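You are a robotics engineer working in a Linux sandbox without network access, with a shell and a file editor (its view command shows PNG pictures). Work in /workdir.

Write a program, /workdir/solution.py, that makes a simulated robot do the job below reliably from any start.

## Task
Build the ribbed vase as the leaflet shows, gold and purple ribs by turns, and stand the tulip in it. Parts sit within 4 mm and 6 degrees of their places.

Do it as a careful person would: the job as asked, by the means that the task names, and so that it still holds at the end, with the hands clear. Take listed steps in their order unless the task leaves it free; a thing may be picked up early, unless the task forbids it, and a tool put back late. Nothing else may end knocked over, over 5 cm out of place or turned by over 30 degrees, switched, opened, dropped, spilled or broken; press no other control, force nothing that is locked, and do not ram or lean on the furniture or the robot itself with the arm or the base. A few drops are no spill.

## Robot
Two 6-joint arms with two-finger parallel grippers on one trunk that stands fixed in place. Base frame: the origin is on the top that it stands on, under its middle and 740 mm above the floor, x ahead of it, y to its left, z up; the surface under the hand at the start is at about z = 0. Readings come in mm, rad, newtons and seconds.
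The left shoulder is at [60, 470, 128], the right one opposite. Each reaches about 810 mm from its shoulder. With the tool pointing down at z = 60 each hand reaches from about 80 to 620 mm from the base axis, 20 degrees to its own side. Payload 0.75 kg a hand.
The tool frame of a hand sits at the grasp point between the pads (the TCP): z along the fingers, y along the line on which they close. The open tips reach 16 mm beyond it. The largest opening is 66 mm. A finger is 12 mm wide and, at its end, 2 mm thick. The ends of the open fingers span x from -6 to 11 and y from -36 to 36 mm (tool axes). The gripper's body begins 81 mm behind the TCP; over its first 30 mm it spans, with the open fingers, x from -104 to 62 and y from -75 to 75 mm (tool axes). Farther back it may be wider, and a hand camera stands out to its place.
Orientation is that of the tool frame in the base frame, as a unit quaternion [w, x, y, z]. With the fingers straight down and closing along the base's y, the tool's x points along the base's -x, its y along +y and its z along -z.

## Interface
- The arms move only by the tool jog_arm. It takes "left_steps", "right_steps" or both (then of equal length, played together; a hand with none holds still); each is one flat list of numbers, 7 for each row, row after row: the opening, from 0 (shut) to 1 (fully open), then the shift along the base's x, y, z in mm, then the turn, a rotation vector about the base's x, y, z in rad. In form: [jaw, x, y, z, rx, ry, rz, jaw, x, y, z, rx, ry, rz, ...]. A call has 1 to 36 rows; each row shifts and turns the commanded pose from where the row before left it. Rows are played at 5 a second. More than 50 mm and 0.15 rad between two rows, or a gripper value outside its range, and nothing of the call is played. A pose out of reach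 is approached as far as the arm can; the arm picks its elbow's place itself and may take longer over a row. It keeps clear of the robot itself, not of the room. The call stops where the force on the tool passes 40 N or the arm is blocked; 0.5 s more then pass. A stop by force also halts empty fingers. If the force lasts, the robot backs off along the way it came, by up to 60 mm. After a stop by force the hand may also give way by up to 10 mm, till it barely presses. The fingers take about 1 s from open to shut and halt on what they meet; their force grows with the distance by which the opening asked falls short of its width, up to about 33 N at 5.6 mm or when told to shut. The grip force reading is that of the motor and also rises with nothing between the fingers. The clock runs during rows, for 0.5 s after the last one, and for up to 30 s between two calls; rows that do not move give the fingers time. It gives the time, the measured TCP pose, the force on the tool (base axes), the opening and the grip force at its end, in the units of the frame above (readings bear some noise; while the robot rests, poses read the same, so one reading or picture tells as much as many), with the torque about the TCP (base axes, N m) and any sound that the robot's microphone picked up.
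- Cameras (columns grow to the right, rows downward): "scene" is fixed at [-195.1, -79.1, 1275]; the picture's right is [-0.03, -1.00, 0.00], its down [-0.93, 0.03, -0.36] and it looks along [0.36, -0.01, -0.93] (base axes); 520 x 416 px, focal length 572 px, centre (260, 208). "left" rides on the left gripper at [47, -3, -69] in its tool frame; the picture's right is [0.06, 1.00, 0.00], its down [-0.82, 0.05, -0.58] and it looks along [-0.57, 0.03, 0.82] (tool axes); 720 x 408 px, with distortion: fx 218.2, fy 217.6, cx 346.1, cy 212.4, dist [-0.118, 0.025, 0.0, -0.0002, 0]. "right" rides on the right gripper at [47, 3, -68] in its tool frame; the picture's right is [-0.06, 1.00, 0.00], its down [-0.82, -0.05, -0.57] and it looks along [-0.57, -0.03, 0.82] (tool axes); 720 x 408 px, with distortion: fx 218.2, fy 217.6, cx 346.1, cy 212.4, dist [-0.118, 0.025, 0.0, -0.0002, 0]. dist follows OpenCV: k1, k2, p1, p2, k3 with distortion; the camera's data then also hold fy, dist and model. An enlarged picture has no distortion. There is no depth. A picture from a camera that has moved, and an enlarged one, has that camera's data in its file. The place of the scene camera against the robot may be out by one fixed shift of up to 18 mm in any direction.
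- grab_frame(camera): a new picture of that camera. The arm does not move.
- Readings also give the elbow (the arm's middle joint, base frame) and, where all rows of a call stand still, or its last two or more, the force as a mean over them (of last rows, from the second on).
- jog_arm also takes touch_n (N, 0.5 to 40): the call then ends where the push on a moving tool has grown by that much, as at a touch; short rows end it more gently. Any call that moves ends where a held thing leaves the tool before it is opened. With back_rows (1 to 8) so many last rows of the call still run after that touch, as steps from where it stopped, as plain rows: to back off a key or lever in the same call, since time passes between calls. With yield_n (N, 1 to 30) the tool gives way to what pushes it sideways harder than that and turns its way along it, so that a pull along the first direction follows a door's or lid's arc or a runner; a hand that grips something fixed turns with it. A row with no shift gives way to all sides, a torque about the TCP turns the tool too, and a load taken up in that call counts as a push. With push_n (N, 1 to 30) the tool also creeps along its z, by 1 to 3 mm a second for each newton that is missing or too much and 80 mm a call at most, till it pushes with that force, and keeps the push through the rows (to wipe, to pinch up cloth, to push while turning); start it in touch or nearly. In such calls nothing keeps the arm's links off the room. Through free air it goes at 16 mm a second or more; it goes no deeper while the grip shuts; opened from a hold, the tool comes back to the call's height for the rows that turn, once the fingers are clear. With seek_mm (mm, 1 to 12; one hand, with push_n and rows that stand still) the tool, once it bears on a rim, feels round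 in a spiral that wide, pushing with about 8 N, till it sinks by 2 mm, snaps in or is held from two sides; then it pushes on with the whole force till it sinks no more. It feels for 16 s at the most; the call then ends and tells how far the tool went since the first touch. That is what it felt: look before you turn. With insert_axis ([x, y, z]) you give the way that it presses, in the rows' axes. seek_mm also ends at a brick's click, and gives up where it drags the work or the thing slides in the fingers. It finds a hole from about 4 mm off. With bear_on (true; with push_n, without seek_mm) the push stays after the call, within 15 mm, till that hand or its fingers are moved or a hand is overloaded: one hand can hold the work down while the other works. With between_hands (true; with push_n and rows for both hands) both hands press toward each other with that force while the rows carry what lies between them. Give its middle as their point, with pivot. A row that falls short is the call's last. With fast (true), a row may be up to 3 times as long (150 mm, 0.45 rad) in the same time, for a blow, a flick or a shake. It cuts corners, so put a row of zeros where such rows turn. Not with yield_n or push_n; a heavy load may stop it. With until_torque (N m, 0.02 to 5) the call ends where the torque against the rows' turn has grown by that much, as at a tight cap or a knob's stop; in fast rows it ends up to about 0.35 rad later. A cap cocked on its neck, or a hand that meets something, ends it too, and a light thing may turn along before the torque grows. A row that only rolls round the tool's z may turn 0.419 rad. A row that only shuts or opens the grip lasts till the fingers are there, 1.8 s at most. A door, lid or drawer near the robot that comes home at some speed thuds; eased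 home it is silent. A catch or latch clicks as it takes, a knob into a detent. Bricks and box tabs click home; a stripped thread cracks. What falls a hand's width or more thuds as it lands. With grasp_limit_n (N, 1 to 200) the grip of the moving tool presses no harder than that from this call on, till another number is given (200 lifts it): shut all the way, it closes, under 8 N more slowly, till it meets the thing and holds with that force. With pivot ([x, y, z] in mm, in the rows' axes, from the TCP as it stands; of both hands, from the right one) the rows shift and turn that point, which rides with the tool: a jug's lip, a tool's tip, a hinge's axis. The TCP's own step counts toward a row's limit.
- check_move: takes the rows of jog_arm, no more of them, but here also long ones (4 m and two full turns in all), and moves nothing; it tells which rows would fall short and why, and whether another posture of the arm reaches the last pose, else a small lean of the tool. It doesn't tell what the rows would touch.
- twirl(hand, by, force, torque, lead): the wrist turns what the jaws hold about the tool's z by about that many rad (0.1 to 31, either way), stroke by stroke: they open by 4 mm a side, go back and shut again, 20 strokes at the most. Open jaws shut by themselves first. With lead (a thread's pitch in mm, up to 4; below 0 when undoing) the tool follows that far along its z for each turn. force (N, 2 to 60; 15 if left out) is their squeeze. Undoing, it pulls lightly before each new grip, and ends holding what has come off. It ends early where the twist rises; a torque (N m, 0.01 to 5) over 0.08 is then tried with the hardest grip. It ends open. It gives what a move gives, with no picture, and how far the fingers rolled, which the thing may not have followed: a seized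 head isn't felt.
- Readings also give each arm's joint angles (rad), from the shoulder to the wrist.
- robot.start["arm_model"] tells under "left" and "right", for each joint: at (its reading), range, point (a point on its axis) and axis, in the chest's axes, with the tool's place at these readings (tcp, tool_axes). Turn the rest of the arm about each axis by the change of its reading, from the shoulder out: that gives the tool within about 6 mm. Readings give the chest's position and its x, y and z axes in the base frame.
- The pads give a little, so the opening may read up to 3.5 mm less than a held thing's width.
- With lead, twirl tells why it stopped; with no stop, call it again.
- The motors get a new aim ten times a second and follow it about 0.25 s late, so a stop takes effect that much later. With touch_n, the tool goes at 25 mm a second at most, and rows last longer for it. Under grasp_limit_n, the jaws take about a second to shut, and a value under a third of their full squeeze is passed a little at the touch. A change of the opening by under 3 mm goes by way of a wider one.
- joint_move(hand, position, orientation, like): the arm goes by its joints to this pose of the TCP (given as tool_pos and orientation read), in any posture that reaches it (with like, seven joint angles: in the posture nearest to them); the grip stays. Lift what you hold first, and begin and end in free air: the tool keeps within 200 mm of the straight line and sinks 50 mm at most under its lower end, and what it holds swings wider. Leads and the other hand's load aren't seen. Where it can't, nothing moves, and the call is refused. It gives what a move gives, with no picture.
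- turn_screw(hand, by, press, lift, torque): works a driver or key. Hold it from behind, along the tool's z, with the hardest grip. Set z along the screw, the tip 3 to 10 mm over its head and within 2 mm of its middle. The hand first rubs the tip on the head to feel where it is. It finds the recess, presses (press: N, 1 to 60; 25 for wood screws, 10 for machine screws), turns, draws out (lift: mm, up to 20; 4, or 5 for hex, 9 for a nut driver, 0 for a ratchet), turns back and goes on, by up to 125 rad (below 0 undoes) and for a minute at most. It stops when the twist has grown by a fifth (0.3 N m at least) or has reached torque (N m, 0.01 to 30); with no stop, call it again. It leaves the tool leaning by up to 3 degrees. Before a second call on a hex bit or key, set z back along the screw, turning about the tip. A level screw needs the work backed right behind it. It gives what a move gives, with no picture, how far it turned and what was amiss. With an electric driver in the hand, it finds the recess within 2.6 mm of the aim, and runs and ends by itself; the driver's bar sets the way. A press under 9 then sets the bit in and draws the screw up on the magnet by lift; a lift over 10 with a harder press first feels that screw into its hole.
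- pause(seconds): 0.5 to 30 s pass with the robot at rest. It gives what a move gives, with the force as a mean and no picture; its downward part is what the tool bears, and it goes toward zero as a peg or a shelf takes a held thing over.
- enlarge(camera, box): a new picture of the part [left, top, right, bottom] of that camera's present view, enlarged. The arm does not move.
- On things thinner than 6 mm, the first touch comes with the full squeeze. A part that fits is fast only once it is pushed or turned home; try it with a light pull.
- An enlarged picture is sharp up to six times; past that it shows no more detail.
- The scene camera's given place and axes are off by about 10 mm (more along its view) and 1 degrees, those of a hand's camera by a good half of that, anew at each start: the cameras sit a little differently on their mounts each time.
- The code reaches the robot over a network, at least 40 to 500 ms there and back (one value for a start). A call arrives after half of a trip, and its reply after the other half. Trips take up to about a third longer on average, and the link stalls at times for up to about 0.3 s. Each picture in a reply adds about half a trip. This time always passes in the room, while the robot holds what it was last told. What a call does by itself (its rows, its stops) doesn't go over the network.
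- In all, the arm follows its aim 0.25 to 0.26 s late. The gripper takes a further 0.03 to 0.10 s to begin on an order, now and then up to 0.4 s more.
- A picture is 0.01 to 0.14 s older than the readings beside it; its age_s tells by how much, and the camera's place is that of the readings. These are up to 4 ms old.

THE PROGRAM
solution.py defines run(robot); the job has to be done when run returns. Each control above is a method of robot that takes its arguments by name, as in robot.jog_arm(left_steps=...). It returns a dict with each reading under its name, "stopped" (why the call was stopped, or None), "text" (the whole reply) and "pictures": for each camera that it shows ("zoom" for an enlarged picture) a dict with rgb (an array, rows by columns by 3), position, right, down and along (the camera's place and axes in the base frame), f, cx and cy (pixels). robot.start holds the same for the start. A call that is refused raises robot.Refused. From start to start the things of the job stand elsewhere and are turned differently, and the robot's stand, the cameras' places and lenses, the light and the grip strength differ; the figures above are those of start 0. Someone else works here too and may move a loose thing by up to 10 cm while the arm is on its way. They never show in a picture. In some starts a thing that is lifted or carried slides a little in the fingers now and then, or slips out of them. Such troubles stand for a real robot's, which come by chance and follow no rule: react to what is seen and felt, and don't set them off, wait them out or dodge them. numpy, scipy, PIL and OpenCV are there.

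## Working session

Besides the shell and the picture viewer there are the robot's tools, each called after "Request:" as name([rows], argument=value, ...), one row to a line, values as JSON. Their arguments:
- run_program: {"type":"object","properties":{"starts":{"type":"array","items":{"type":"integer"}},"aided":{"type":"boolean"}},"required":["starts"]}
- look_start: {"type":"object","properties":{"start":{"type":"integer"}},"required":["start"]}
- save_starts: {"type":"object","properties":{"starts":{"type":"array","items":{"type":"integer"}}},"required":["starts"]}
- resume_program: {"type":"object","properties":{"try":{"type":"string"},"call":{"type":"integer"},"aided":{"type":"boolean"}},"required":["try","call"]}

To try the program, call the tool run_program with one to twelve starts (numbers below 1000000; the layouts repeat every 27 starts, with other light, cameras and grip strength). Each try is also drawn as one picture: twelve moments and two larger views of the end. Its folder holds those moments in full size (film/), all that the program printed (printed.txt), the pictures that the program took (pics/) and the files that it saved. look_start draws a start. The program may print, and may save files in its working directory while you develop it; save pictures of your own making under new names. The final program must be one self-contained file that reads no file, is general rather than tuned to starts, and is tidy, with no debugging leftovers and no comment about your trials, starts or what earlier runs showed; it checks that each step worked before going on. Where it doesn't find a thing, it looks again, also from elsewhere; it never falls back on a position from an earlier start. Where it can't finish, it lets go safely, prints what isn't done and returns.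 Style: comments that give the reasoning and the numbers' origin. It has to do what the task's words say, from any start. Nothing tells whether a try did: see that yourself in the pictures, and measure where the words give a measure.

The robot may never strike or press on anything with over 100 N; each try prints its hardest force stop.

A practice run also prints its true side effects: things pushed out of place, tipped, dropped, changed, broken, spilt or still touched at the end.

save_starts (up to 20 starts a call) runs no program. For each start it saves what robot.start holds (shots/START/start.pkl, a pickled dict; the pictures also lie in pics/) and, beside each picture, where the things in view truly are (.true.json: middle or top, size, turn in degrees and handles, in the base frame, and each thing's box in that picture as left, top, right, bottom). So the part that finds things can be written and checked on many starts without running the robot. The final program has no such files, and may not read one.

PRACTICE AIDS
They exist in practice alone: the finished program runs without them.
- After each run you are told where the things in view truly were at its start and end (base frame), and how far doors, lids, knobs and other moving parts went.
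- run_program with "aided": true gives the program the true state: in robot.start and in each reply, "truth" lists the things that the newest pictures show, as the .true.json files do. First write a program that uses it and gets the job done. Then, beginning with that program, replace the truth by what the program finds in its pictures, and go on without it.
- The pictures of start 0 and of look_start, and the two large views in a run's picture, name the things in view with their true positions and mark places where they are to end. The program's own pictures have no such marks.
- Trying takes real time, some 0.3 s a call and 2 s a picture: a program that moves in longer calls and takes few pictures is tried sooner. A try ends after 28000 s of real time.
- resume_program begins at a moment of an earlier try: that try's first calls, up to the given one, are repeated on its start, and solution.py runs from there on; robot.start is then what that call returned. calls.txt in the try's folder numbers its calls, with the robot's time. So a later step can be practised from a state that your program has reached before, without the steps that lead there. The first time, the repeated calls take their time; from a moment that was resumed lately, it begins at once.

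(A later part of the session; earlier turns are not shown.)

Request:
run_program(starts=[4,5,8,21], aided=true)

```text
start 4: the program ran to its end; ended at 2001 s after 697 calls; force stops 0; side effects: none; picture: runs/019_start4/film.png
truly, at the start (base frame, mm): gold vase rib middle [230.0, 35.0, 84.0], turned 180.0 degrees; purple vase rib middle [230.0, -235.0, 84.0], turned 180.0 degrees; gold vase rib middle [240.0, 90.0, 84.0], turned 0.0 degrees; purple vase rib middle [240.0, -290.0, 84.0], turned 0.0 degrees; gold vase rib middle [230.0, 145.0, 84.0], turned 180.0 degrees; purple vase rib middle [230.0, -345.0, 84.0], turned 180.0 degrees; teal vase tube middle [365.0, 50.0, 87.0], turned -90.0 degrees; gold vase collar middle [233.0, -441.0, 11.0], turned -82.0 degrees; red glitter tulip middle [378.0, -140.0, 18.0], turned -39.0 degrees; marble vase foot middle [265.0, -100.0, 19.0], turned -90.0 degrees; teal project board middle [290.0, -100.0, 22.0], turned -90.0 degrees; vase leaflet middle [564.0, -89.0, 133.0], turned -91.0 degrees
truly, at the end (base frame, mm): gold vase rib middle [266.0, -140.0, 88.0], turned -90.0 degrees; purple vase rib middle [267.0, -58.0, 88.0], turned 90.0 degrees; gold vase rib middle [302.0, -78.0, 88.0], turned 30.0 degrees; purple vase rib middle [302.0, -119.0, 88.0], turned -30.0 degrees; gold vase rib middle [231.0, -78.0, 88.0], turned 150.0 degrees; purple vase rib middle [231.0, -119.0, 88.0], turned -150.0 degrees; teal vase tube middle [266.0, -99.0, 93.0], turned -91.0 degrees; gold vase collar middle [266.0, -98.0, 149.0], turned 39.0 degrees; red glitter tulip middle [264.0, -99.0, 129.0], turned -173.0 degrees; marble vase foot middle [266.0, -99.0, 19.0], turned -90.0 degrees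; teal project board middle [291.0, -100.0, 22.0], turned -90.0 degrees
the purple rib 1 did not go in
the tube did not go in

start 5: the program ran to its end; ended at 1467 s after 587 calls; force stops 0; side effects: vase tube is still touched; picture: runs/019_start5/film.png
truly, at the start (base frame, mm): gold vase rib middle [180.0, 35.0, 84.0], turned 180.0 degrees; purple vase rib middle [180.0, -235.0, 84.0], turned 180.0 degrees; gold vase rib middle [190.0, 90.0, 84.0], turned 0.0 degrees; purple vase rib middle [190.0, -290.0, 84.0], turned 0.0 degrees; gold vase rib middle [180.0, 145.0, 84.0], turned 180.0 degrees; purple vase rib middle [180.0, -345.0, 84.0], turned 180.0 degrees; teal vase tube middle [315.0, 50.0, 87.0], turned -90.0 degrees; gold vase collar middle [308.0, -406.0, 15.0], turned 153.0 degrees; red glitter tulip middle [369.0, -134.0, 15.0], turned 16.0 degrees; vase leaflet middle [510.0, -100.0, 133.0], turned -90.0 degrees; marble vase foot middle [215.0, -100.0, 19.0], turned -90.0 degrees; teal project board middle [240.0, -100.0, 22.0], turned -90.0 degrees
truly, at the end (base frame, mm): gold vase rib middle [216.0, -139.0, 88.0], turned -90.0 degrees; purple vase rib middle [215.0, -57.0, 88.0], turned 90.0 degrees; gold vase rib middle [251.0, -77.0, 88.0], turned 30.0 degrees; purple vase rib middle [251.0, -118.0, 88.0], turned -30.0 degrees; gold vase rib middle [180.0, -78.0, 88.0], turned 150.0 degrees; purple vase rib middle [180.0, -118.0, 88.0], turned -150.0 degrees; teal vase tube middle [213.0, -96.0, 271.0], turned 151.0 degrees; gold vase collar middle [308.0, -405.0, 15.0], turned 153.0 degrees; red glitter tulip middle [369.0, -134.0, 15.0], turned 16.0 degrees; marble vase foot middle [215.0, -98.0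, 19.0], turned -90.0 degrees; teal project board middle [240.0, -99.0, 22.0], turned -90.0 degrees; vase leaflet middle [510.0, -100.0, 133.0], turned -90.0 degrees
the purple rib 2 did not go in
the tube has slid too far in the fingers
the tube has slid too far in the fingers
the tube has slid too far in the fingers
the tube has slid too far in the fingers
the tube has slid too far in the fingers
the tube has slid too far in the fingers
the tube has slid too far in the fingers
the tube has slid too far in the fingers
not done: the tube is not in its place

start 8: the program ran to its end; ended at 1257 s after 525 calls; force stops 0; side effects: none; picture: runs/019_start8/film.png
truly, at the start (base frame, mm): gold vase rib middle [180.0, 85.0, 84.0], turned -180.0 degrees; purple vase rib middle [180.0, -185.0, 84.0], turned -180.0 degrees; gold vase rib middle [190.0, 140.0, 84.0], turned 0.0 degrees; purple vase rib middle [190.0, -240.0, 84.0], turned 0.0 degrees; gold vase rib middle [180.0, 195.0, 84.0], turned -180.0 degrees; purple vase rib middle [180.0, -295.0, 84.0], turned -180.0 degrees; teal vase tube middle [315.0, 100.0, 87.0], turned -90.0 degrees; gold vase collar middle [292.0, -357.0, 15.0], turned -92.0 degrees; red glitter tulip middle [361.0, -118.0, 15.0], turned -157.0 degrees; vase leaflet middle [506.0, -54.0, 133.0], turned -89.0 degrees; teal project board middle [240.0, -50.0, 22.0], turned -90.0 degrees; marble vase foot middle [215.0, -50.0, 19.0], turned -90.0 degrees
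truly, at the end (base frame, mm): gold vase rib middle [216.0, -91.0, 88.0], turned -90.0 degrees; purple vase rib middle [215.0, -8.0, 88.0], turned 90.0 degrees; gold vase rib middle [251.0, -29.0, 88.0], turned 30.0 degrees; purple vase rib middle [251.0, -70.0, 88.0], turned -30.0 degrees; gold vase rib middle [180.0, -29.0, 88.0], turned 150.0 degrees; purple vase rib middle [180.0, -70.0, 88.0], turned -151.0 degrees; teal vase tube middle [216.0, -50.0, 93.0], turned -151.0 degrees; gold vase collar middle [216.0, -49.0, 149.0], turned 116.0 degrees; red glitter tulip middle [361.0, -118.0, 15.0], turned -157.0 degrees; teal project board middle [240.0, -50.0, 22.0], turned -90.0 degrees; marble vase foot middle [216.0, -50.0, 19.0], turned -90.0 degrees; vase leaflet middle [506.0, -54.0, 133.0], turned -89.0 degrees
the tube has slid too far in the fingers
the tube has slid too far in the fingers
the tube has slid too far in the fingers
the tube has slid too far in the fingers
no grasp brings the tulip to its place
no grasp brings the tulip to its place
no grasp brings the tulip to its place
no grasp brings the tulip to its place
no grasp brings the tulip to its place
no grasp brings the tulip to its place
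no grasp brings the tulip to its place
no grasp brings the tulip to its place
not done: the tulip is not in its place

start 21: the program ran to its end; ended at 1423 s after 568 calls; force stops 0; side effects: none; picture: runs/019_start21/film.png
truly, at the start (base frame, mm): gold vase rib middle [180.0, 35.0, 84.0], turned -180.0 degrees; purple vase rib middle [180.0, -235.0, 84.0], turned -180.0 degrees; gold vase rib middle [190.0, 90.0, 84.0], turned 0.0 degrees; purple vase rib middle [190.0, -290.0, 84.0], turned 0.0 degrees; gold vase rib middle [180.0, 145.0, 84.0], turned -180.0 degrees; purple vase rib middle [180.0, -345.0, 84.0], turned -180.0 degrees; teal vase tube middle [315.0, 50.0, 87.0], turned -90.0 degrees; gold vase collar middle [253.0, -226.0, 15.0], turned 176.0 degrees; red glitter tulip middle [370.0, -173.0, 19.0], turned -176.0 degrees; vase leaflet middle [510.0, -100.0, 133.0], turned -90.0 degrees; marble vase foot middle [215.0, -100.0, 19.0], turned -90.0 degrees; teal project board middle [240.0, -100.0, 22.0], turned -90.0 degrees
truly, at the end (base frame, mm): gold vase rib middle [216.0, -141.0, 88.0], turned -90.0 degrees; purple vase rib middle [216.0, -59.0, 88.0], turned 90.0 degrees; gold vase rib middle [252.0, -79.0, 88.0], turned 30.0 degrees; purple vase rib middle [252.0, -120.0, 88.0], turned -30.0 degrees; gold vase rib middle [180.0, -79.0, 88.0], turned 150.0 degrees; purple vase rib middle [180.0, -120.0, 88.0], turned -151.0 degrees; teal vase tube middle [216.0, -100.0, 93.0], turned 0.0 degrees; gold vase collar middle [216.0, -100.0, 149.0], turned 168.0 degrees; red glitter tulip middle [217.0, -102.0, 129.0], turned 28.0 degrees; marble vase foot middle [216.0, -100.0, 19.0], turned -90.0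 degrees; teal project board middle [240.0, -100.0, 22.0], turned -90.0 degrees
```

```bash
cd /workdir; cut -c1-210 runs/019_start4/spy.txt
```

```text
[46 #18] survey fixes [7, 6] leaflet [209.   0.   0.] est [ -32.2 -343.5    9.7] err [-0.2 -2.5 -1.3] tilt 9/9 yaw -1/-82 | est [111.  -42.8  18.1] err [-2.  -2.8  0.1] tilt 92/86 yaw -38/-39[0.53, 0.45, 0.45, 
== gold rib 1 from call 18
[46 #18] choose gold rib 1 right>270 score -1 at [ 0.  0. 60.] drop 0
[95 #31] take gap 5.5 [0.92] slip [-0.5 -0.   1.6 -0.   0.1  0. ]
[126 #44] measure_foot [-0.2 -0.2] -0.0 [0.73] true [([265.0, -100.0], -90.0)]
[138 #45] measure_grip est [ -0.2 -59.1 125.4] err [-2.2 -0.1  2.4] tilt 1/0 yaw -90/-90 tip moved [ 0.5  0.1 -2.1] turned [ 0.1 -0.1 -0.4] [0.98]
[170 #59] lower True est [ -0.6 -40.1  90.3] err [-1.6 -0.1  2.3] tilt 1/0 yaw -90/-90 calls 14
[201 #70] measure gold rib 1 True est [  0.5 -40.5  88.1] err [-0.5 -0.5  0.1] tilt 0/0 yaw -90/-90 [0.98]
== gold rib 2 from call 70
[201 #70] choose gold rib 2 left>rack 135 score -0 at [ 0.  0. 60.] drop 0
[247 #84] take gap 5.5 [0.73] slip [-0.2 -0.  -0.7 -0.   0.   0. ]
[277 #93] measure_grip est [-26.1 134.9 116.5] err [-2.1  0.9  0.5] tilt 1/0 yaw 0/0 tip moved [-1.2 -0.8  0.2] turned [ 0.2 -0.5 -0.2] [0.8]
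[314 #110] lower True est [-26.1 135.9  84.7] err [-2.1  1.9  0.7] tilt 0/0 yaw 0/0 calls 17
[340 #120] measure gold rib 2 True est [-24.5 134.6  84.5] err [-0.5 -0.4  0.5] tilt 0/0 yaw -0/0 [0.97]
[340 #120] choose gold rib 2 right>30 score -1 at [ 0.  0. 60.] drop 0
[382 #134] take gap 5.4 [0.9] slip [ 0.5  0.   4.7  0.  -0.   0. ]
[404 #146] measure_foot [0.1 0.4] 0.1 [0.74] true [([265.0, -99.0], -90.0)]
[421 #148] measure_grip est [ 49.4  31.4 126.2] err [-1.6  0.4  3.2] tilt 1/0 yaw 30/30 tip moved [ 0.3 -1.3 -3.4] turned [ 0.   0.2 -0. ] [0.9]
[454 #162] lower True est [34.4 21.4 91.8] err [-2.6 -0.6  3.8] tilt 0/0 yaw 30/30 calls 14
[478 #172] measure gold rib 2 True est [36.8 21.8 89.2] err [-0.2  0.8  1.2] tilt 0/0 yaw 32/30 [0.93]
== gold rib 3 from call 172
[478 #172] choose gold rib 3 left>150 score -1 at [ 0.  0. 60.] drop 0
[514 #183] take gap 5.5 [0.7] slip [-0.1 -0.   0.9 -0.   0.2  0. ]
[538 #195] measure_foot [0.4 0.7] 0.0 [0.97] true [([266.0, -99.0], -90.0)]
[554 #197] measure_grip est [-49.   28.1 125.7] err [-1.   0.1  0.7] tilt 0/0 yaw 151/150 tip moved [-0.8 -0.2 -2.3] turned [-0.  -0.1 -0.2] [1.0]
[590 #213] lower True est [-34.8  20.9  89.4] err [-0.8 -0.1  1.4] tilt 0/0 yaw 150/150 calls 16
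[616 #223] measure gold rib 3 True est [-34.7  22.4  90.3] err [0.3 1.4 2.3] tilt 1/0 yaw 154/150 [0.83]
== purple rib 1 from call 223
[616 #223] choose purple rib 1 right>90 score -5 at [ 6.  0. 90.] drop 0
[655 #234] take gap 5.6 [0.98] slip [-0.2 -0.  -0.1  0.  -0.1 -0. ]
[714 #249] measure_foot [0.5 0.6] 0.0 [0.5] true [([266.0, -99.0], -90.0)]
[726 #250] measure_grip est [  0.6  61.  125.2] err [-0.4 -1.   0.2] tilt 1/1 yaw 90/90 tip moved [-0.4  0.6  0.5] turned [ 0.3  0.1 -0.1] [1.0]
[825 #294] lower False est [ -0.8  60.  123.7] err [-0.8 -3.   0.7] tilt 0/0 yaw 90/90 calls 44
the purple rib 1 did not go in
[858 #308] measure_foot [0.6 0.7] 0.0 [0.5] true [([266.0, -99.0], -90.0)]
[871 #309] measure_grip est [ -0.7  59.  125.6] err [-1.7 -2.   3.6] tilt 1/0 yaw 90/90 tip moved [ 0.2 -0.4 -3.7] turned [ 0.   0.2 -0.1] [0.97]
[942 #340] lower True est [ 0.2 40.5 91.9] err [-1.8 -2.5  3.9] tilt 0/0 yaw 90/90 calls 31
[965 #350] measure purple rib 1 True est [ 0.8 41.7 88.7] err [-0.2 -0.3  0.7] tilt 0/0 yaw 90/90 [0.85]
== purple rib 2 from call 350
[965 #350] choose purple rib 2 right>330 score -2 at [ 0.  0. 60.] drop 0
[996 #360] take gap 5.5 [0.89] slip [-0.5  0.  -0.2  0.  -0.1  0. ]
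[1023 #372] measure_foot [0.6 0.7] 0.0 [0.07] true [([266.0, -99.0], -90.0)]
[1036 #373] measure_grip est [ 54.8 -31.9 123.1] err [-0.2 -1.9  1.1] tilt 1/1 yaw -30/-30 tip moved [-0.2  0.6 -1.1] turned [-0.4  0.7 -0.5] [0.88]
[1068 #387] lower True est [ 37.2 -20.6  88. ] err [-0.8 -1.6 -0. ] tilt 0/1 yaw -30/-30 calls 14
[1094 #397] measure purple rib 2 True est [ 36.9 -19.3  88.9] err [-0.1  0.7  0.9] tilt 1/0 yaw -30/-30 [0.9]
== purple rib 3 from call 397
[1094 #397] choose purple rib 3 right>210 score -2 at [ 0.  0. 60.] drop 0
[1127 #408] take gap 5.6 [0.93] slip [ 0.1 -0.   0.7 -0.   0.2  0. ]
[1153 #420] measure_foot [0.6 0.7] 0.0 [0.0] true [([266.0, -99.0], -90.0)]
[1165 #421] measure_grip est [-50.3 -27.8 128.6] err [-1.3  0.2  1.6] tilt 1/0 yaw -150/-150 tip moved [-0.2 -0.3 -2.3] turned [ 0.1 -0.3 -0.3] [0.91]
[1196 #434] lower True est [-33.9 -18.7  90.2] err [-0.9 -0.7  1.2] tilt 1/2 yaw -150/-150 calls 13
[1228 #445] measure purple rib 3 True est [-35.6 -20.1  89.2] err [-1.6 -1.1  1.2] tilt 0/0 yaw -151/-150 [1.0]
== tube from call 445
[1228 #445] choose tube right>tube score -10 at [  0.   0. 150.] drop 8
[1278 #458] take gap 20.8 [] slip [ 0.   0.   1.6  0.  -0.1  0. ]
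[1302 #471] measure_foot [0.6 0.7] 0.0 [0.03] true [([266.0, -99.0], -90.0)]
[1316 #472] measure_grip est [ -2.2  -2.4 263.9] err [-3.2 -4.4 -1.1] tilt 3/1 yaw -180/-90 tip moved [0.6 6.  2.8] turned [-0.8  1.8 -1.7] [0.07, 0.1, 0.03, 0.06]
[1424 #519] lower False est [  1.4  -1.2 270.3] err [ 0.4 -5.2 -2.7] tilt 0/4 yaw 165/-105 calls 47
the tube did not go in
[1444 #531] measure_foot [0.6 0.7] 0.0 [0.05] true [([266.0, -99.0], -90.0)]
[1457 #532] measure_grip est [ -4.7   2.3 273.3] err [-4.7 -1.7  1.3] tilt 4/4 yaw 165/-105 tip moved [-2.9 -2.8 -9.2] turned [ 0.6 -3.9  0.9] [0.71]
[1513 #554] lower True est [  2.   -0.4 100.6] err [ 0.  -2.4 -0.4] tilt 0/1 yaw -180/-90 calls 22
[1543 #565] measure tube True est [-0.7  2.5 93.7] err [-1.7  1.5  0.7] tilt 1/0 yaw 0/-91 [0.88]
== collar from call 565
[1559 #571] measure collar True est [ -32.6 -342.7   11.3] err [-0.6 -1.7  0.3] tilt 9/9 yaw -0/-83 [0.98]
[1559 #571] choose collar right>collar score -1 at [ 0.   0.  17.5] drop 0
[1588 #581] take gap 56.4 [0.89] slip [-1.5  0.  -1.3  0.  -0.1  0. ]
[1626 #591] measure_grip est [ -1.3  -3.2 198.1] err [-3.3 -3.2  0.1] tilt 2/1 yaw -150/39 tip moved [-1.9  0.7  0.5] turned [ 1.1 -0.  -0.1] [0.86]
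[1661 #606] lower True est [ -0.1   0.6 148.7] err [-3.1 -3.4 -0.3] tilt 0/0 yaw -150/39 calls 15
[1689 #616] measure collar True est [  0.3   2.  149.5] err [-0.7  0.   0.5] tilt 0/0 yaw 2/39 [0.76]
== tulip from call 616
[1706 #622] measure tulip True est [118.3 -47.5  17.1] err [-1.7 -3.5 -0.9] tilt 87/86 yaw -36/-41 [0.91]
[1706 #622] choose tulip right>mat score -8 at [  8.5   0.  139.1] drop 2
[1764 #632] take gap 6.9 [0.91] slip [ 0.1 -0.   0.1 -0.   0.2  0. ]
[1846 #648] measure tulip True est [101.3 -45.1  18.6] err [ 1.3  1.9 -0.4] tilt 87/86 yaw 149/147 [0.86]
[1846 #648] choose tulip right>tulip score -5 at [  9.   0. 164.] drop 12
[1887 #659] take gap 6.4 [0.93] slip [1.2 0.  0.1 0.  0.  0. ]
[1915 #666] measure_grip est [ -0.9  -2.1 295.6] err [-2.9 -0.1  2.6] tilt 1/1 yaw -45/-174 tip moved [-2.8  0.3  0.7] turned [-0.6  0.5 -0.2] [0.8]
[1962 #685] lower True est [  1.8   0.6 135.5] err [-2.2 -0.4  1.5] tilt 0/0 yaw -45/-174 calls 19
[1994 #696] measure tulip True est [ -1.9   1.  130.8] err [-0.9  0.   1.8] tilt 4/4 yaw 1/-173 [0.67]
```

View /workdir/runs/019_start21/film.png

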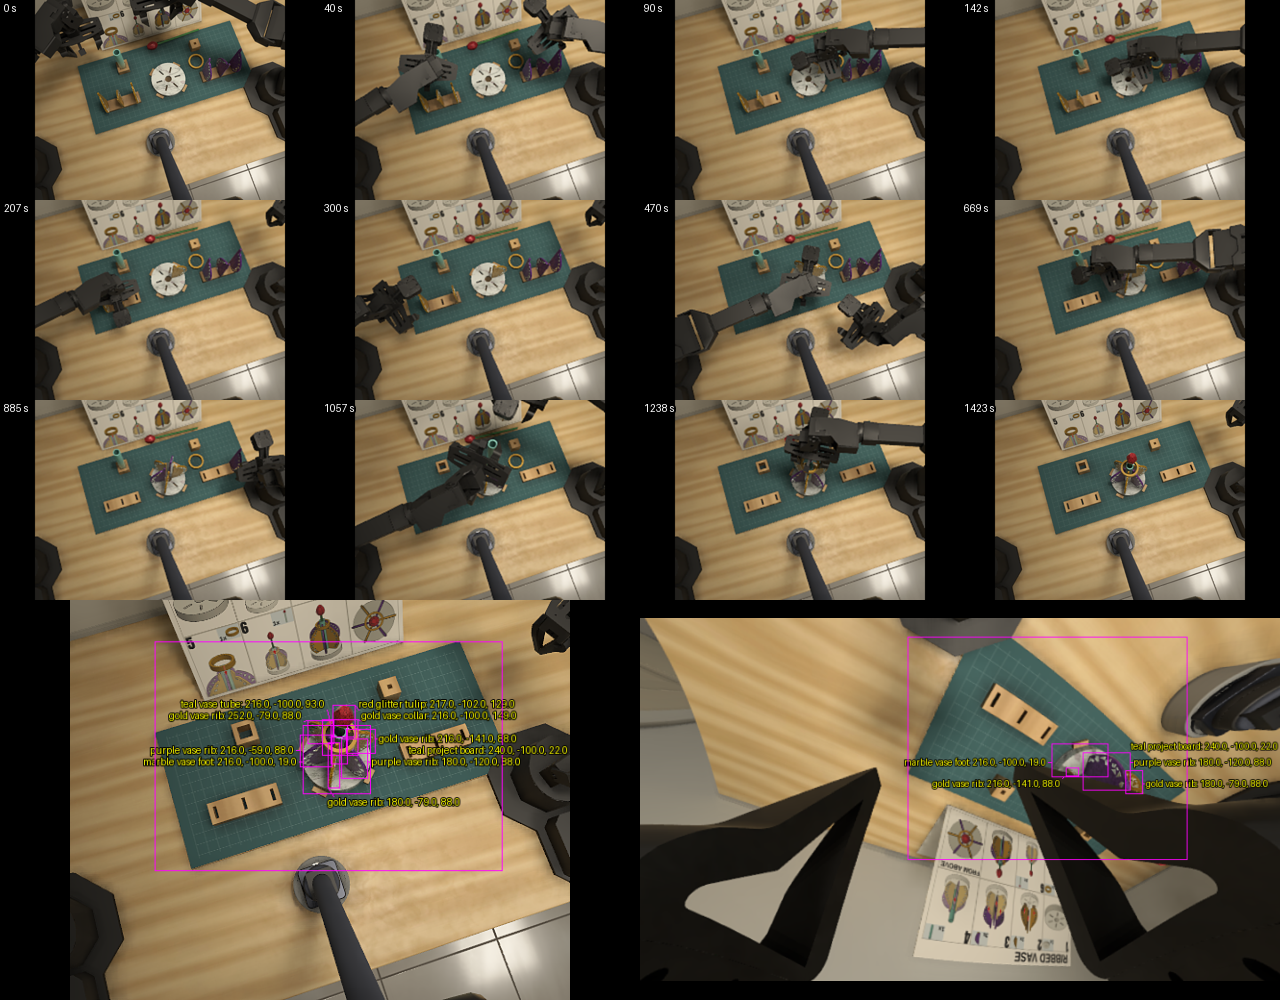

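```bash
cd /workdir && ls && wc -l src/* dev/* && cat src/a_base.py
```

```text
__pycache__
dev
pics
runs
shots
solution.py
src
start0
   290 src/a_base.py
   346 src/b_arm.py
   246 src/c_world.py
   144 src/d_see.py
   543 src/e_job.py
     3 dev/build.sh
    15 dev/calls.py
    40 dev/env.py
    56 dev/fake.py
    27 dev/kin.py
    18 dev/layouts.py
    12 dev/mont.py
     8 dev/p0.py
    85 dev/p1.py
    24 dev/p2.py
    52 dev/p3.py
    23 dev/p4.py
    23 dev/p5.py
    18 dev/p6.py
    36 dev/probe_base.py
    18 dev/redo.py
    21 dev/replay.py
    73 dev/spy.py
    20 dev/tail.py
    37 dev/v0.py
   106 dev/v1.py
  2284 total
"""Build the ribbed vase and stand the tulip in it."""
import functools
import itertools
import math
from collections import namedtuple

import cv2
import numpy as np
from scipy import ndimage as ndi
from scipy.sparse.csgraph import dijkstra
from scipy.spatial import ConvexHull
from scipy.spatial.transform import Rotation

BOARD_Z = 8.0
BOARD_BOX = (-115.0, 165.0, -320.0, 320.0)
PITCH = 20.0
GRID_ORIGIN = np.array([5.0, 0.0])
FOOT_R, FOOT_TOP = 64.0, 30.0
EX, EY, EZ = np.eye(3)
DOWN = np.diag([-1.0, 1.0, -1.0])


class Trouble(Exception):
    """A step that cannot be finished."""


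# ---------------------------------------------------------------- geometry

def vec(*parts):
    return np.hstack(parts).astype(float)


def unit(a):
    return a / np.maximum(np.linalg.norm(a, axis=-1, keepdims=True), 1e-12)


def norm(a):
    return float(np.linalg.norm(a))


def turn(w):
    return cv2.Rodrigues(np.asarray(w, float))[0]


def rotvec(R):
    return Rotation.from_matrix(R).as_rotvec()


def about(axis, degrees):
    return turn(axis * math.radians(degrees))


def heading(degrees):
    return vec(math.cos(math.radians(degrees)), math.sin(math.radians(degrees)), 0)


def wrap(angle, period=2 * math.pi):
    return (angle + period / 2) % period - period / 2


class Pose:
    """A rigid frame: its origin p and its axes, the columns of R."""

    def __init__(self, p=(0, 0, 0), R=np.eye(3)):
        self.p, self.R = np.array(p, float), np.array(R, float)

    def __matmul__(self, other):
        return Pose(self.p + self.R @ other.p, self.R @ other.R)

    def __call__(self, points):
        return np.asarray(points, float) @ self.R.T + self.p

    def inv(self):
        return Pose(-self.R.T @ self.p, self.R.T)

    def shifted(self, *d):
        return Pose(self.p + vec(*d), self.R)

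    def nudged(self, step):
        """Shifted by step[:3] and turned about its own origin by step[3:]."""
        return Pose(self.p + step[:3], turn(step[3:]) @ self.R)

    def to(self, other):
        """The step that nudges this frame onto the other."""
        return vec(other.p - self.p, rotvec(other.R @ self.R.T))


# ----------------------------------------------------------------- cameras

class View:
    """A picture, its lens, and the pose from which it was taken."""

    def __init__(self, pic):
        self.rgb = np.asarray(pic["rgb"])
        self.size = np.array(self.rgb.shape[1::-1])
        self.f = vec(pic["f"], pic.get("fy", pic["f"]))
        # The given centre counts from the pixels' edges, arrays from their middles.
        self.centre = vec(pic["cx"], pic["cy"]) - 0.5
        self.dist = np.zeros(4) if pic.get("dist") is None else np.array(pic["dist"])[:4]
        u, _, vt = np.linalg.svd(np.array([pic["right"], pic["down"], pic["along"]], float).T)
        self.read = Pose(pic["position"], u @ vt)
        self.pose = self.read
        self.tool = None

    def _distort(self, xy):
        k1, k2, p1, p2 = self.dist
        x, y = xy[..., 0], xy[..., 1]
        r2 = x * x + y * y
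        gain = 1 + k1 * r2 + k2 * r2 * r2
        return np.stack([x * gain + 2 * p1 * x * y + p2 * (r2 + 2 * x * x),
                         y * gain + 2 * p2 * x * y + p1 * (r2 + 2 * y * y)], -1)

    def pixels(self, points, pose=None):
        c = (pose or self.pose).inv()(points)
        return self._distort(c[..., :2] / np.maximum(c[..., 2:], 1.0)) * self.f + self.centre

    def sights(self, uv):
        """Unit lines of sight through these pixels, in the camera's own axes."""
        seen = (np.asarray(uv, float) - self.centre) / self.f
        xy = seen.copy()
        for _ in range(12):
            xy += 0.8 * (seen - self._distort(xy))
        return unit(np.concatenate([xy, np.ones_like(xy[..., :1])], -1))

    def rays(self, uv):
        return self.sights(uv) @ self.pose.R.T

    def on_level(self, uv, z):
        rays = self.rays(uv)
        return self.pose.p + rays * ((z - self.pose.p[2]) / np.minimum(rays[..., 2:], -1e-3))

    def shows(self, uv, margin=2):
        return np.all((uv >= margin) & (uv <= self.size - 1 - margin), -1)

    def log_colours(self, blur):
        """Logarithms turn the light's strength and cast into mere offsets."""
        return np.log(cv2.GaussianBlur(self.rgb.astype(np.float32), (0, 0), blur) + 6)


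def sample(image, uv):
    """Bilinear values of an image at pixel places of any shape."""
    flat = np.clip(uv.reshape(-1, 2), -1e4, 1e4)[:, ::-1].T
    if image.ndim == 2:
        return ndi.map_coordinates(image, flat, order=1, mode="nearest").reshape(uv.shape[:-1])
    return np.stack([sample(image[..., c], uv) for c in range(image.shape[2])], -1)


# ------------------------------------------- the camera's place over the mat

def mat_mask(view):
    """The pixels that have the mat's teal, judged against this picture's own teal."""
    g = view.log_colours(1.0)
    green, blue, light = g[..., 1] - g[..., 0], g[..., 2] - g[..., 1], g.mean(2)
    seed = (green > 0.12) & (abs(blue) < 0.3) & (light > 3.1) & (light < 5.0)
    if seed.sum() < 300:
        return np.zeros(seed.shape, bool)
    green0 = np.percentile(green[seed], 65)
    seed &= green > 0.7 * green0
    blue0, light0 = np.median(blue[seed]), np.median(light[seed])
    return ((green > 0.55 * green0) & (abs(blue - blue0) < 0.14)
            & (light > light0 - 0.9) & (light < light0 + 0.6))


def grid_points(view, mat, sigma):
    """Points on the mat's pale lines: pixel places, directions and weights."""
    g = np.log(view.rgb.astype(np.float32).mean(2) + 6)
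    gx, gy, xx, xy, yy = (ndi.gaussian_filter(g, sigma, order=o)
                          for o in ((0, 1), (1, 0), (0, 2), (1, 1), (2, 0)))
    spread = np.hypot((xx - yy) / 2, xy)
    across, along = (xx + yy) / 2 - spread, (xx + yy) / 2 + spread
    angle = 0.5 * np.arctan2(-2 * xy, yy - xx)
    nx, ny = np.cos(angle), np.sin(angle)
    crest = -(gx * nx + gy * ny) / np.minimum(across, -1e-9)
    dx, dy, strength = crest * nx, crest * ny, -across * sigma ** 2
    ok = (ndi.binary_erosion(mat, iterations=int(2 * sigma + 0.5)) & (abs(dx) <= 0.5) & (abs(dy) <= 0.5)
          & (abs(along) < 0.5 * abs(across)) & (strength > 0.006))
    # Grain makes crests too, but only a line's neighbours share its direction.
    w = np.where(ok, strength, 0)
    c2, s2, total = (ndi.gaussian_filter(w * k, 2 * sigma) for k in (np.cos(2 * angle), np.sin(2 * angle), 1))
    smooth = 0.5 * np.arctan2(s2, c2)
    ok &= (np.hypot(c2, s2) > 0.6 * total) & (np.cos(2 * (smooth - angle)) > 0.6)
    rows, cols = np.nonzero(ok)
    best = np.argsort(-strength[ok])[:5000]
    uv = np.stack([cols + dx[ok], rows + dy[ok]], 1)[best]
    tangent = np.stack([-np.sin(smooth[ok]), np.cos(smooth[ok])], 1)[best]
    weight = strength[ok][best]
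    return uv, tangent, np.minimum(weight / np.percentile(weight, 70), 1) if len(weight) else weight


def square_to_grid(R, sights, normals, weight):
    """Turn the camera till the lines run along the board's axes, wherever they lie.

    Gives the new axes, which coordinate each point's line fixes, and which points agree."""
    index = np.arange(len(sights))
    for width in (0.2, 0.15, 0.1, 0.07, 0.05, 0.04, 0.04):
        n = normals @ R.T
        scale = np.sqrt(np.maximum(1 - (sights @ R.T)[:, :2] ** 2, 0.05))
        axis = np.argmin(abs(n[:, :2] / scale), 1)
        miss = (n[:, :2] / scale)[index, axis]
        J = np.cross(n, np.eye(3)[axis]) / scale[index, axis][:, None]
        Jw = J.T * (weight / (1 + (miss / width) ** 2) ** 2)
        R = turn(-np.linalg.solve(Jw @ J + 0.3 * np.eye(3), Jw @ miss)) @ R
    return R, 1 - axis, (abs(miss) < 0.2) & ((sights @ R.T)[:, 2] < -0.25)


def fit_grid(pose, sights, coord, weight, apart, focal):
    """Pull the points onto their nearest lines, on a patch that grows from one spot."""
    index = np.arange(len(sights))
    for width, reach in ((2, 50), (1.5, 60), (1.5, 80), (1, 110), (1, 150), (1, 220),
                         (1, 400), (0.7, 2000), (0.5, 2000), (0.5, 2000)):
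        rays = sights @ pose.R.T
        length = (pose.p[2] - BOARD_Z) / np.maximum(-rays[:, 2], 0.05)
        off = wrap(pose.p[coord] + rays[index, coord] * length - GRID_ORIGIN[coord], PITCH)
        slope = np.eye(3)[coord]
        slope[:, 2] = rays[index, coord] / np.maximum(-rays[:, 2], 0.05)
        per_mm = focal / (length * np.linalg.norm(slope, axis=1))
        miss = off * per_mm
        J = np.hstack([slope, np.cross(rays * length[:, None], slope)]) * per_mm[:, None]
        Jw = J.T * (weight / (1 + (miss / width) ** 2) ** 2 * (PITCH * per_mm > 4) * (apart < reach))
        info = Jw @ J
        pose = pose.nudged(-np.linalg.solve(info + np.diag([1e-2] * 3 + [3e3] * 3), Jw @ miss))
    return float(weight @ (abs(miss) < 0.5) / weight.sum()), pose, info


def misplaced_teal(view, mat, pose, shifts):
    """For each shift of the camera, the share of teal that would lie where no mat can show."""
    rows, cols = np.nonzero(ndi.binary_erosion(mat, iterations=2)[::3, ::3])
    step = max(1, len(rows) // 2500)
    rays = view.sights(3.0 * np.stack([cols, rows], 1)[::step]) @ pose.R.T
    rays = rays[rays[:, 2] < -0.15]
    eye = (pose.p + shifts)[:, None]
    low, high = (eye[..., :2] + rays[:, :2] * ((z - eye[..., 2:]) / rays[:, 2:]) for z in (BOARD_Z, FOOT_TOP))
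    x, y = low[..., 0], low[..., 1]
    x0, x1, y0, y1 = BOARD_BOX
    wrong = (x < x0 - 2) | (x > x1 + 2) | (y < y0 - 2) | (y > y1 + 2)
    wrong |= (abs(x + 30) < 17) & (abs(abs(y) - 190) < 66)
    wrong |= ((abs(x - 100) < 18) & (abs(y - 150) < 18)) | ((abs(x - 100) < 15) & (abs(y + 140) < 15))
    wrong |= np.minimum(np.hypot(x, y), np.linalg.norm(high, axis=-1)) < FOOT_R - 2
    return wrong.mean(1)


def locate_camera(view, guess, cells):
    """The camera's true pose over the mat and that pose's covariance, or None.

    The grid gives the pose but for whole squares; `cells` is how many squares the guess
    may be out, which the outlines of the mat and of the things on it then settle."""
    mat = mat_mask(view)
    height = guess.p[2] - BOARD_Z
    sigma = float(np.clip(0.4 * view.f[0] / max(height, 50), 1, 3))
    uv, tangent, weight = grid_points(view, mat, sigma)
    if len(uv) < 150:
        return None
    sights = view.sights(uv)
    R, coord, keep = square_to_grid(guess.R, sights, unit(np.cross(sights, view.sights(uv + tangent))), weight)
    if min((keep & (coord == 0)).sum(), (keep & (coord == 1)).sum()) < 50:
        return None
    sights, coord, weight = sights[keep], coord[keep], weight[keep]
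    rays = sights @ R.T
    flat = rays[:, :2] / -rays[:, 2:]
    own = flat[np.arange(len(flat)), coord]
    spots = flat[::max(1, len(flat) // 40)]
    near = np.exp(-((spots[:, None] - flat) ** 2).sum(2) * (height / 70) ** 2) * weight * rays[:, 2] ** 2
    order = np.argsort(-np.minimum(near[:, coord == 0].sum(1), near[:, coord == 1].sum(1)))
    best = (0.0, None, None)
    for spot in order[:25:5]:
        # Round one spot, the lines' spacing gives the height and their phase the place.
        heights = height + np.arange(-30.0, 31.0)
        waves = np.exp(2j * np.pi / PITCH * np.outer(heights, own)) * near[spot]
        sums = np.stack([waves[:, coord == k].sum(1) for k in (0, 1)], 1)
        k = np.argmax(abs(sums).sum(1))
        xy = guess.p[:2] + wrap(GRID_ORIGIN - np.angle(sums[k]) * PITCH / (2 * np.pi) - guess.p[:2], PITCH)
        apart = np.linalg.norm(flat - spots[spot], axis=1) * height
        fit = fit_grid(Pose(vec(xy, heights[k] + BOARD_Z), R), sights, coord, weight, apart, view.f[0] / sigma)
        best = max(best, fit, key=lambda f: f[0])
        if best[0] > 0.85:
            break
    share, pose, info = best
    if share < 0.75:
        return None
    pose = pose.shifted(np.round((guess.p - pose.p)[:2] / PITCH) * PITCH, 0)
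    if cells:
        span = range(-cells, cells + 1)
        shifts = PITCH * np.array([(i, j, 0) for i in span for j in span])
        wrong = misplaced_teal(view, mat, pose, shifts)
        first, second = np.argsort(wrong)[:2]
        if wrong[second] - wrong[first] < 0.008:
            return None
        pose = pose.shifted(shifts[first])
    # Neighbouring points share their errors, so each counts as good to 0.6 px only.
    return pose, 0.36 * np.linalg.inv(info + 1e-6 * np.eye(6))
```

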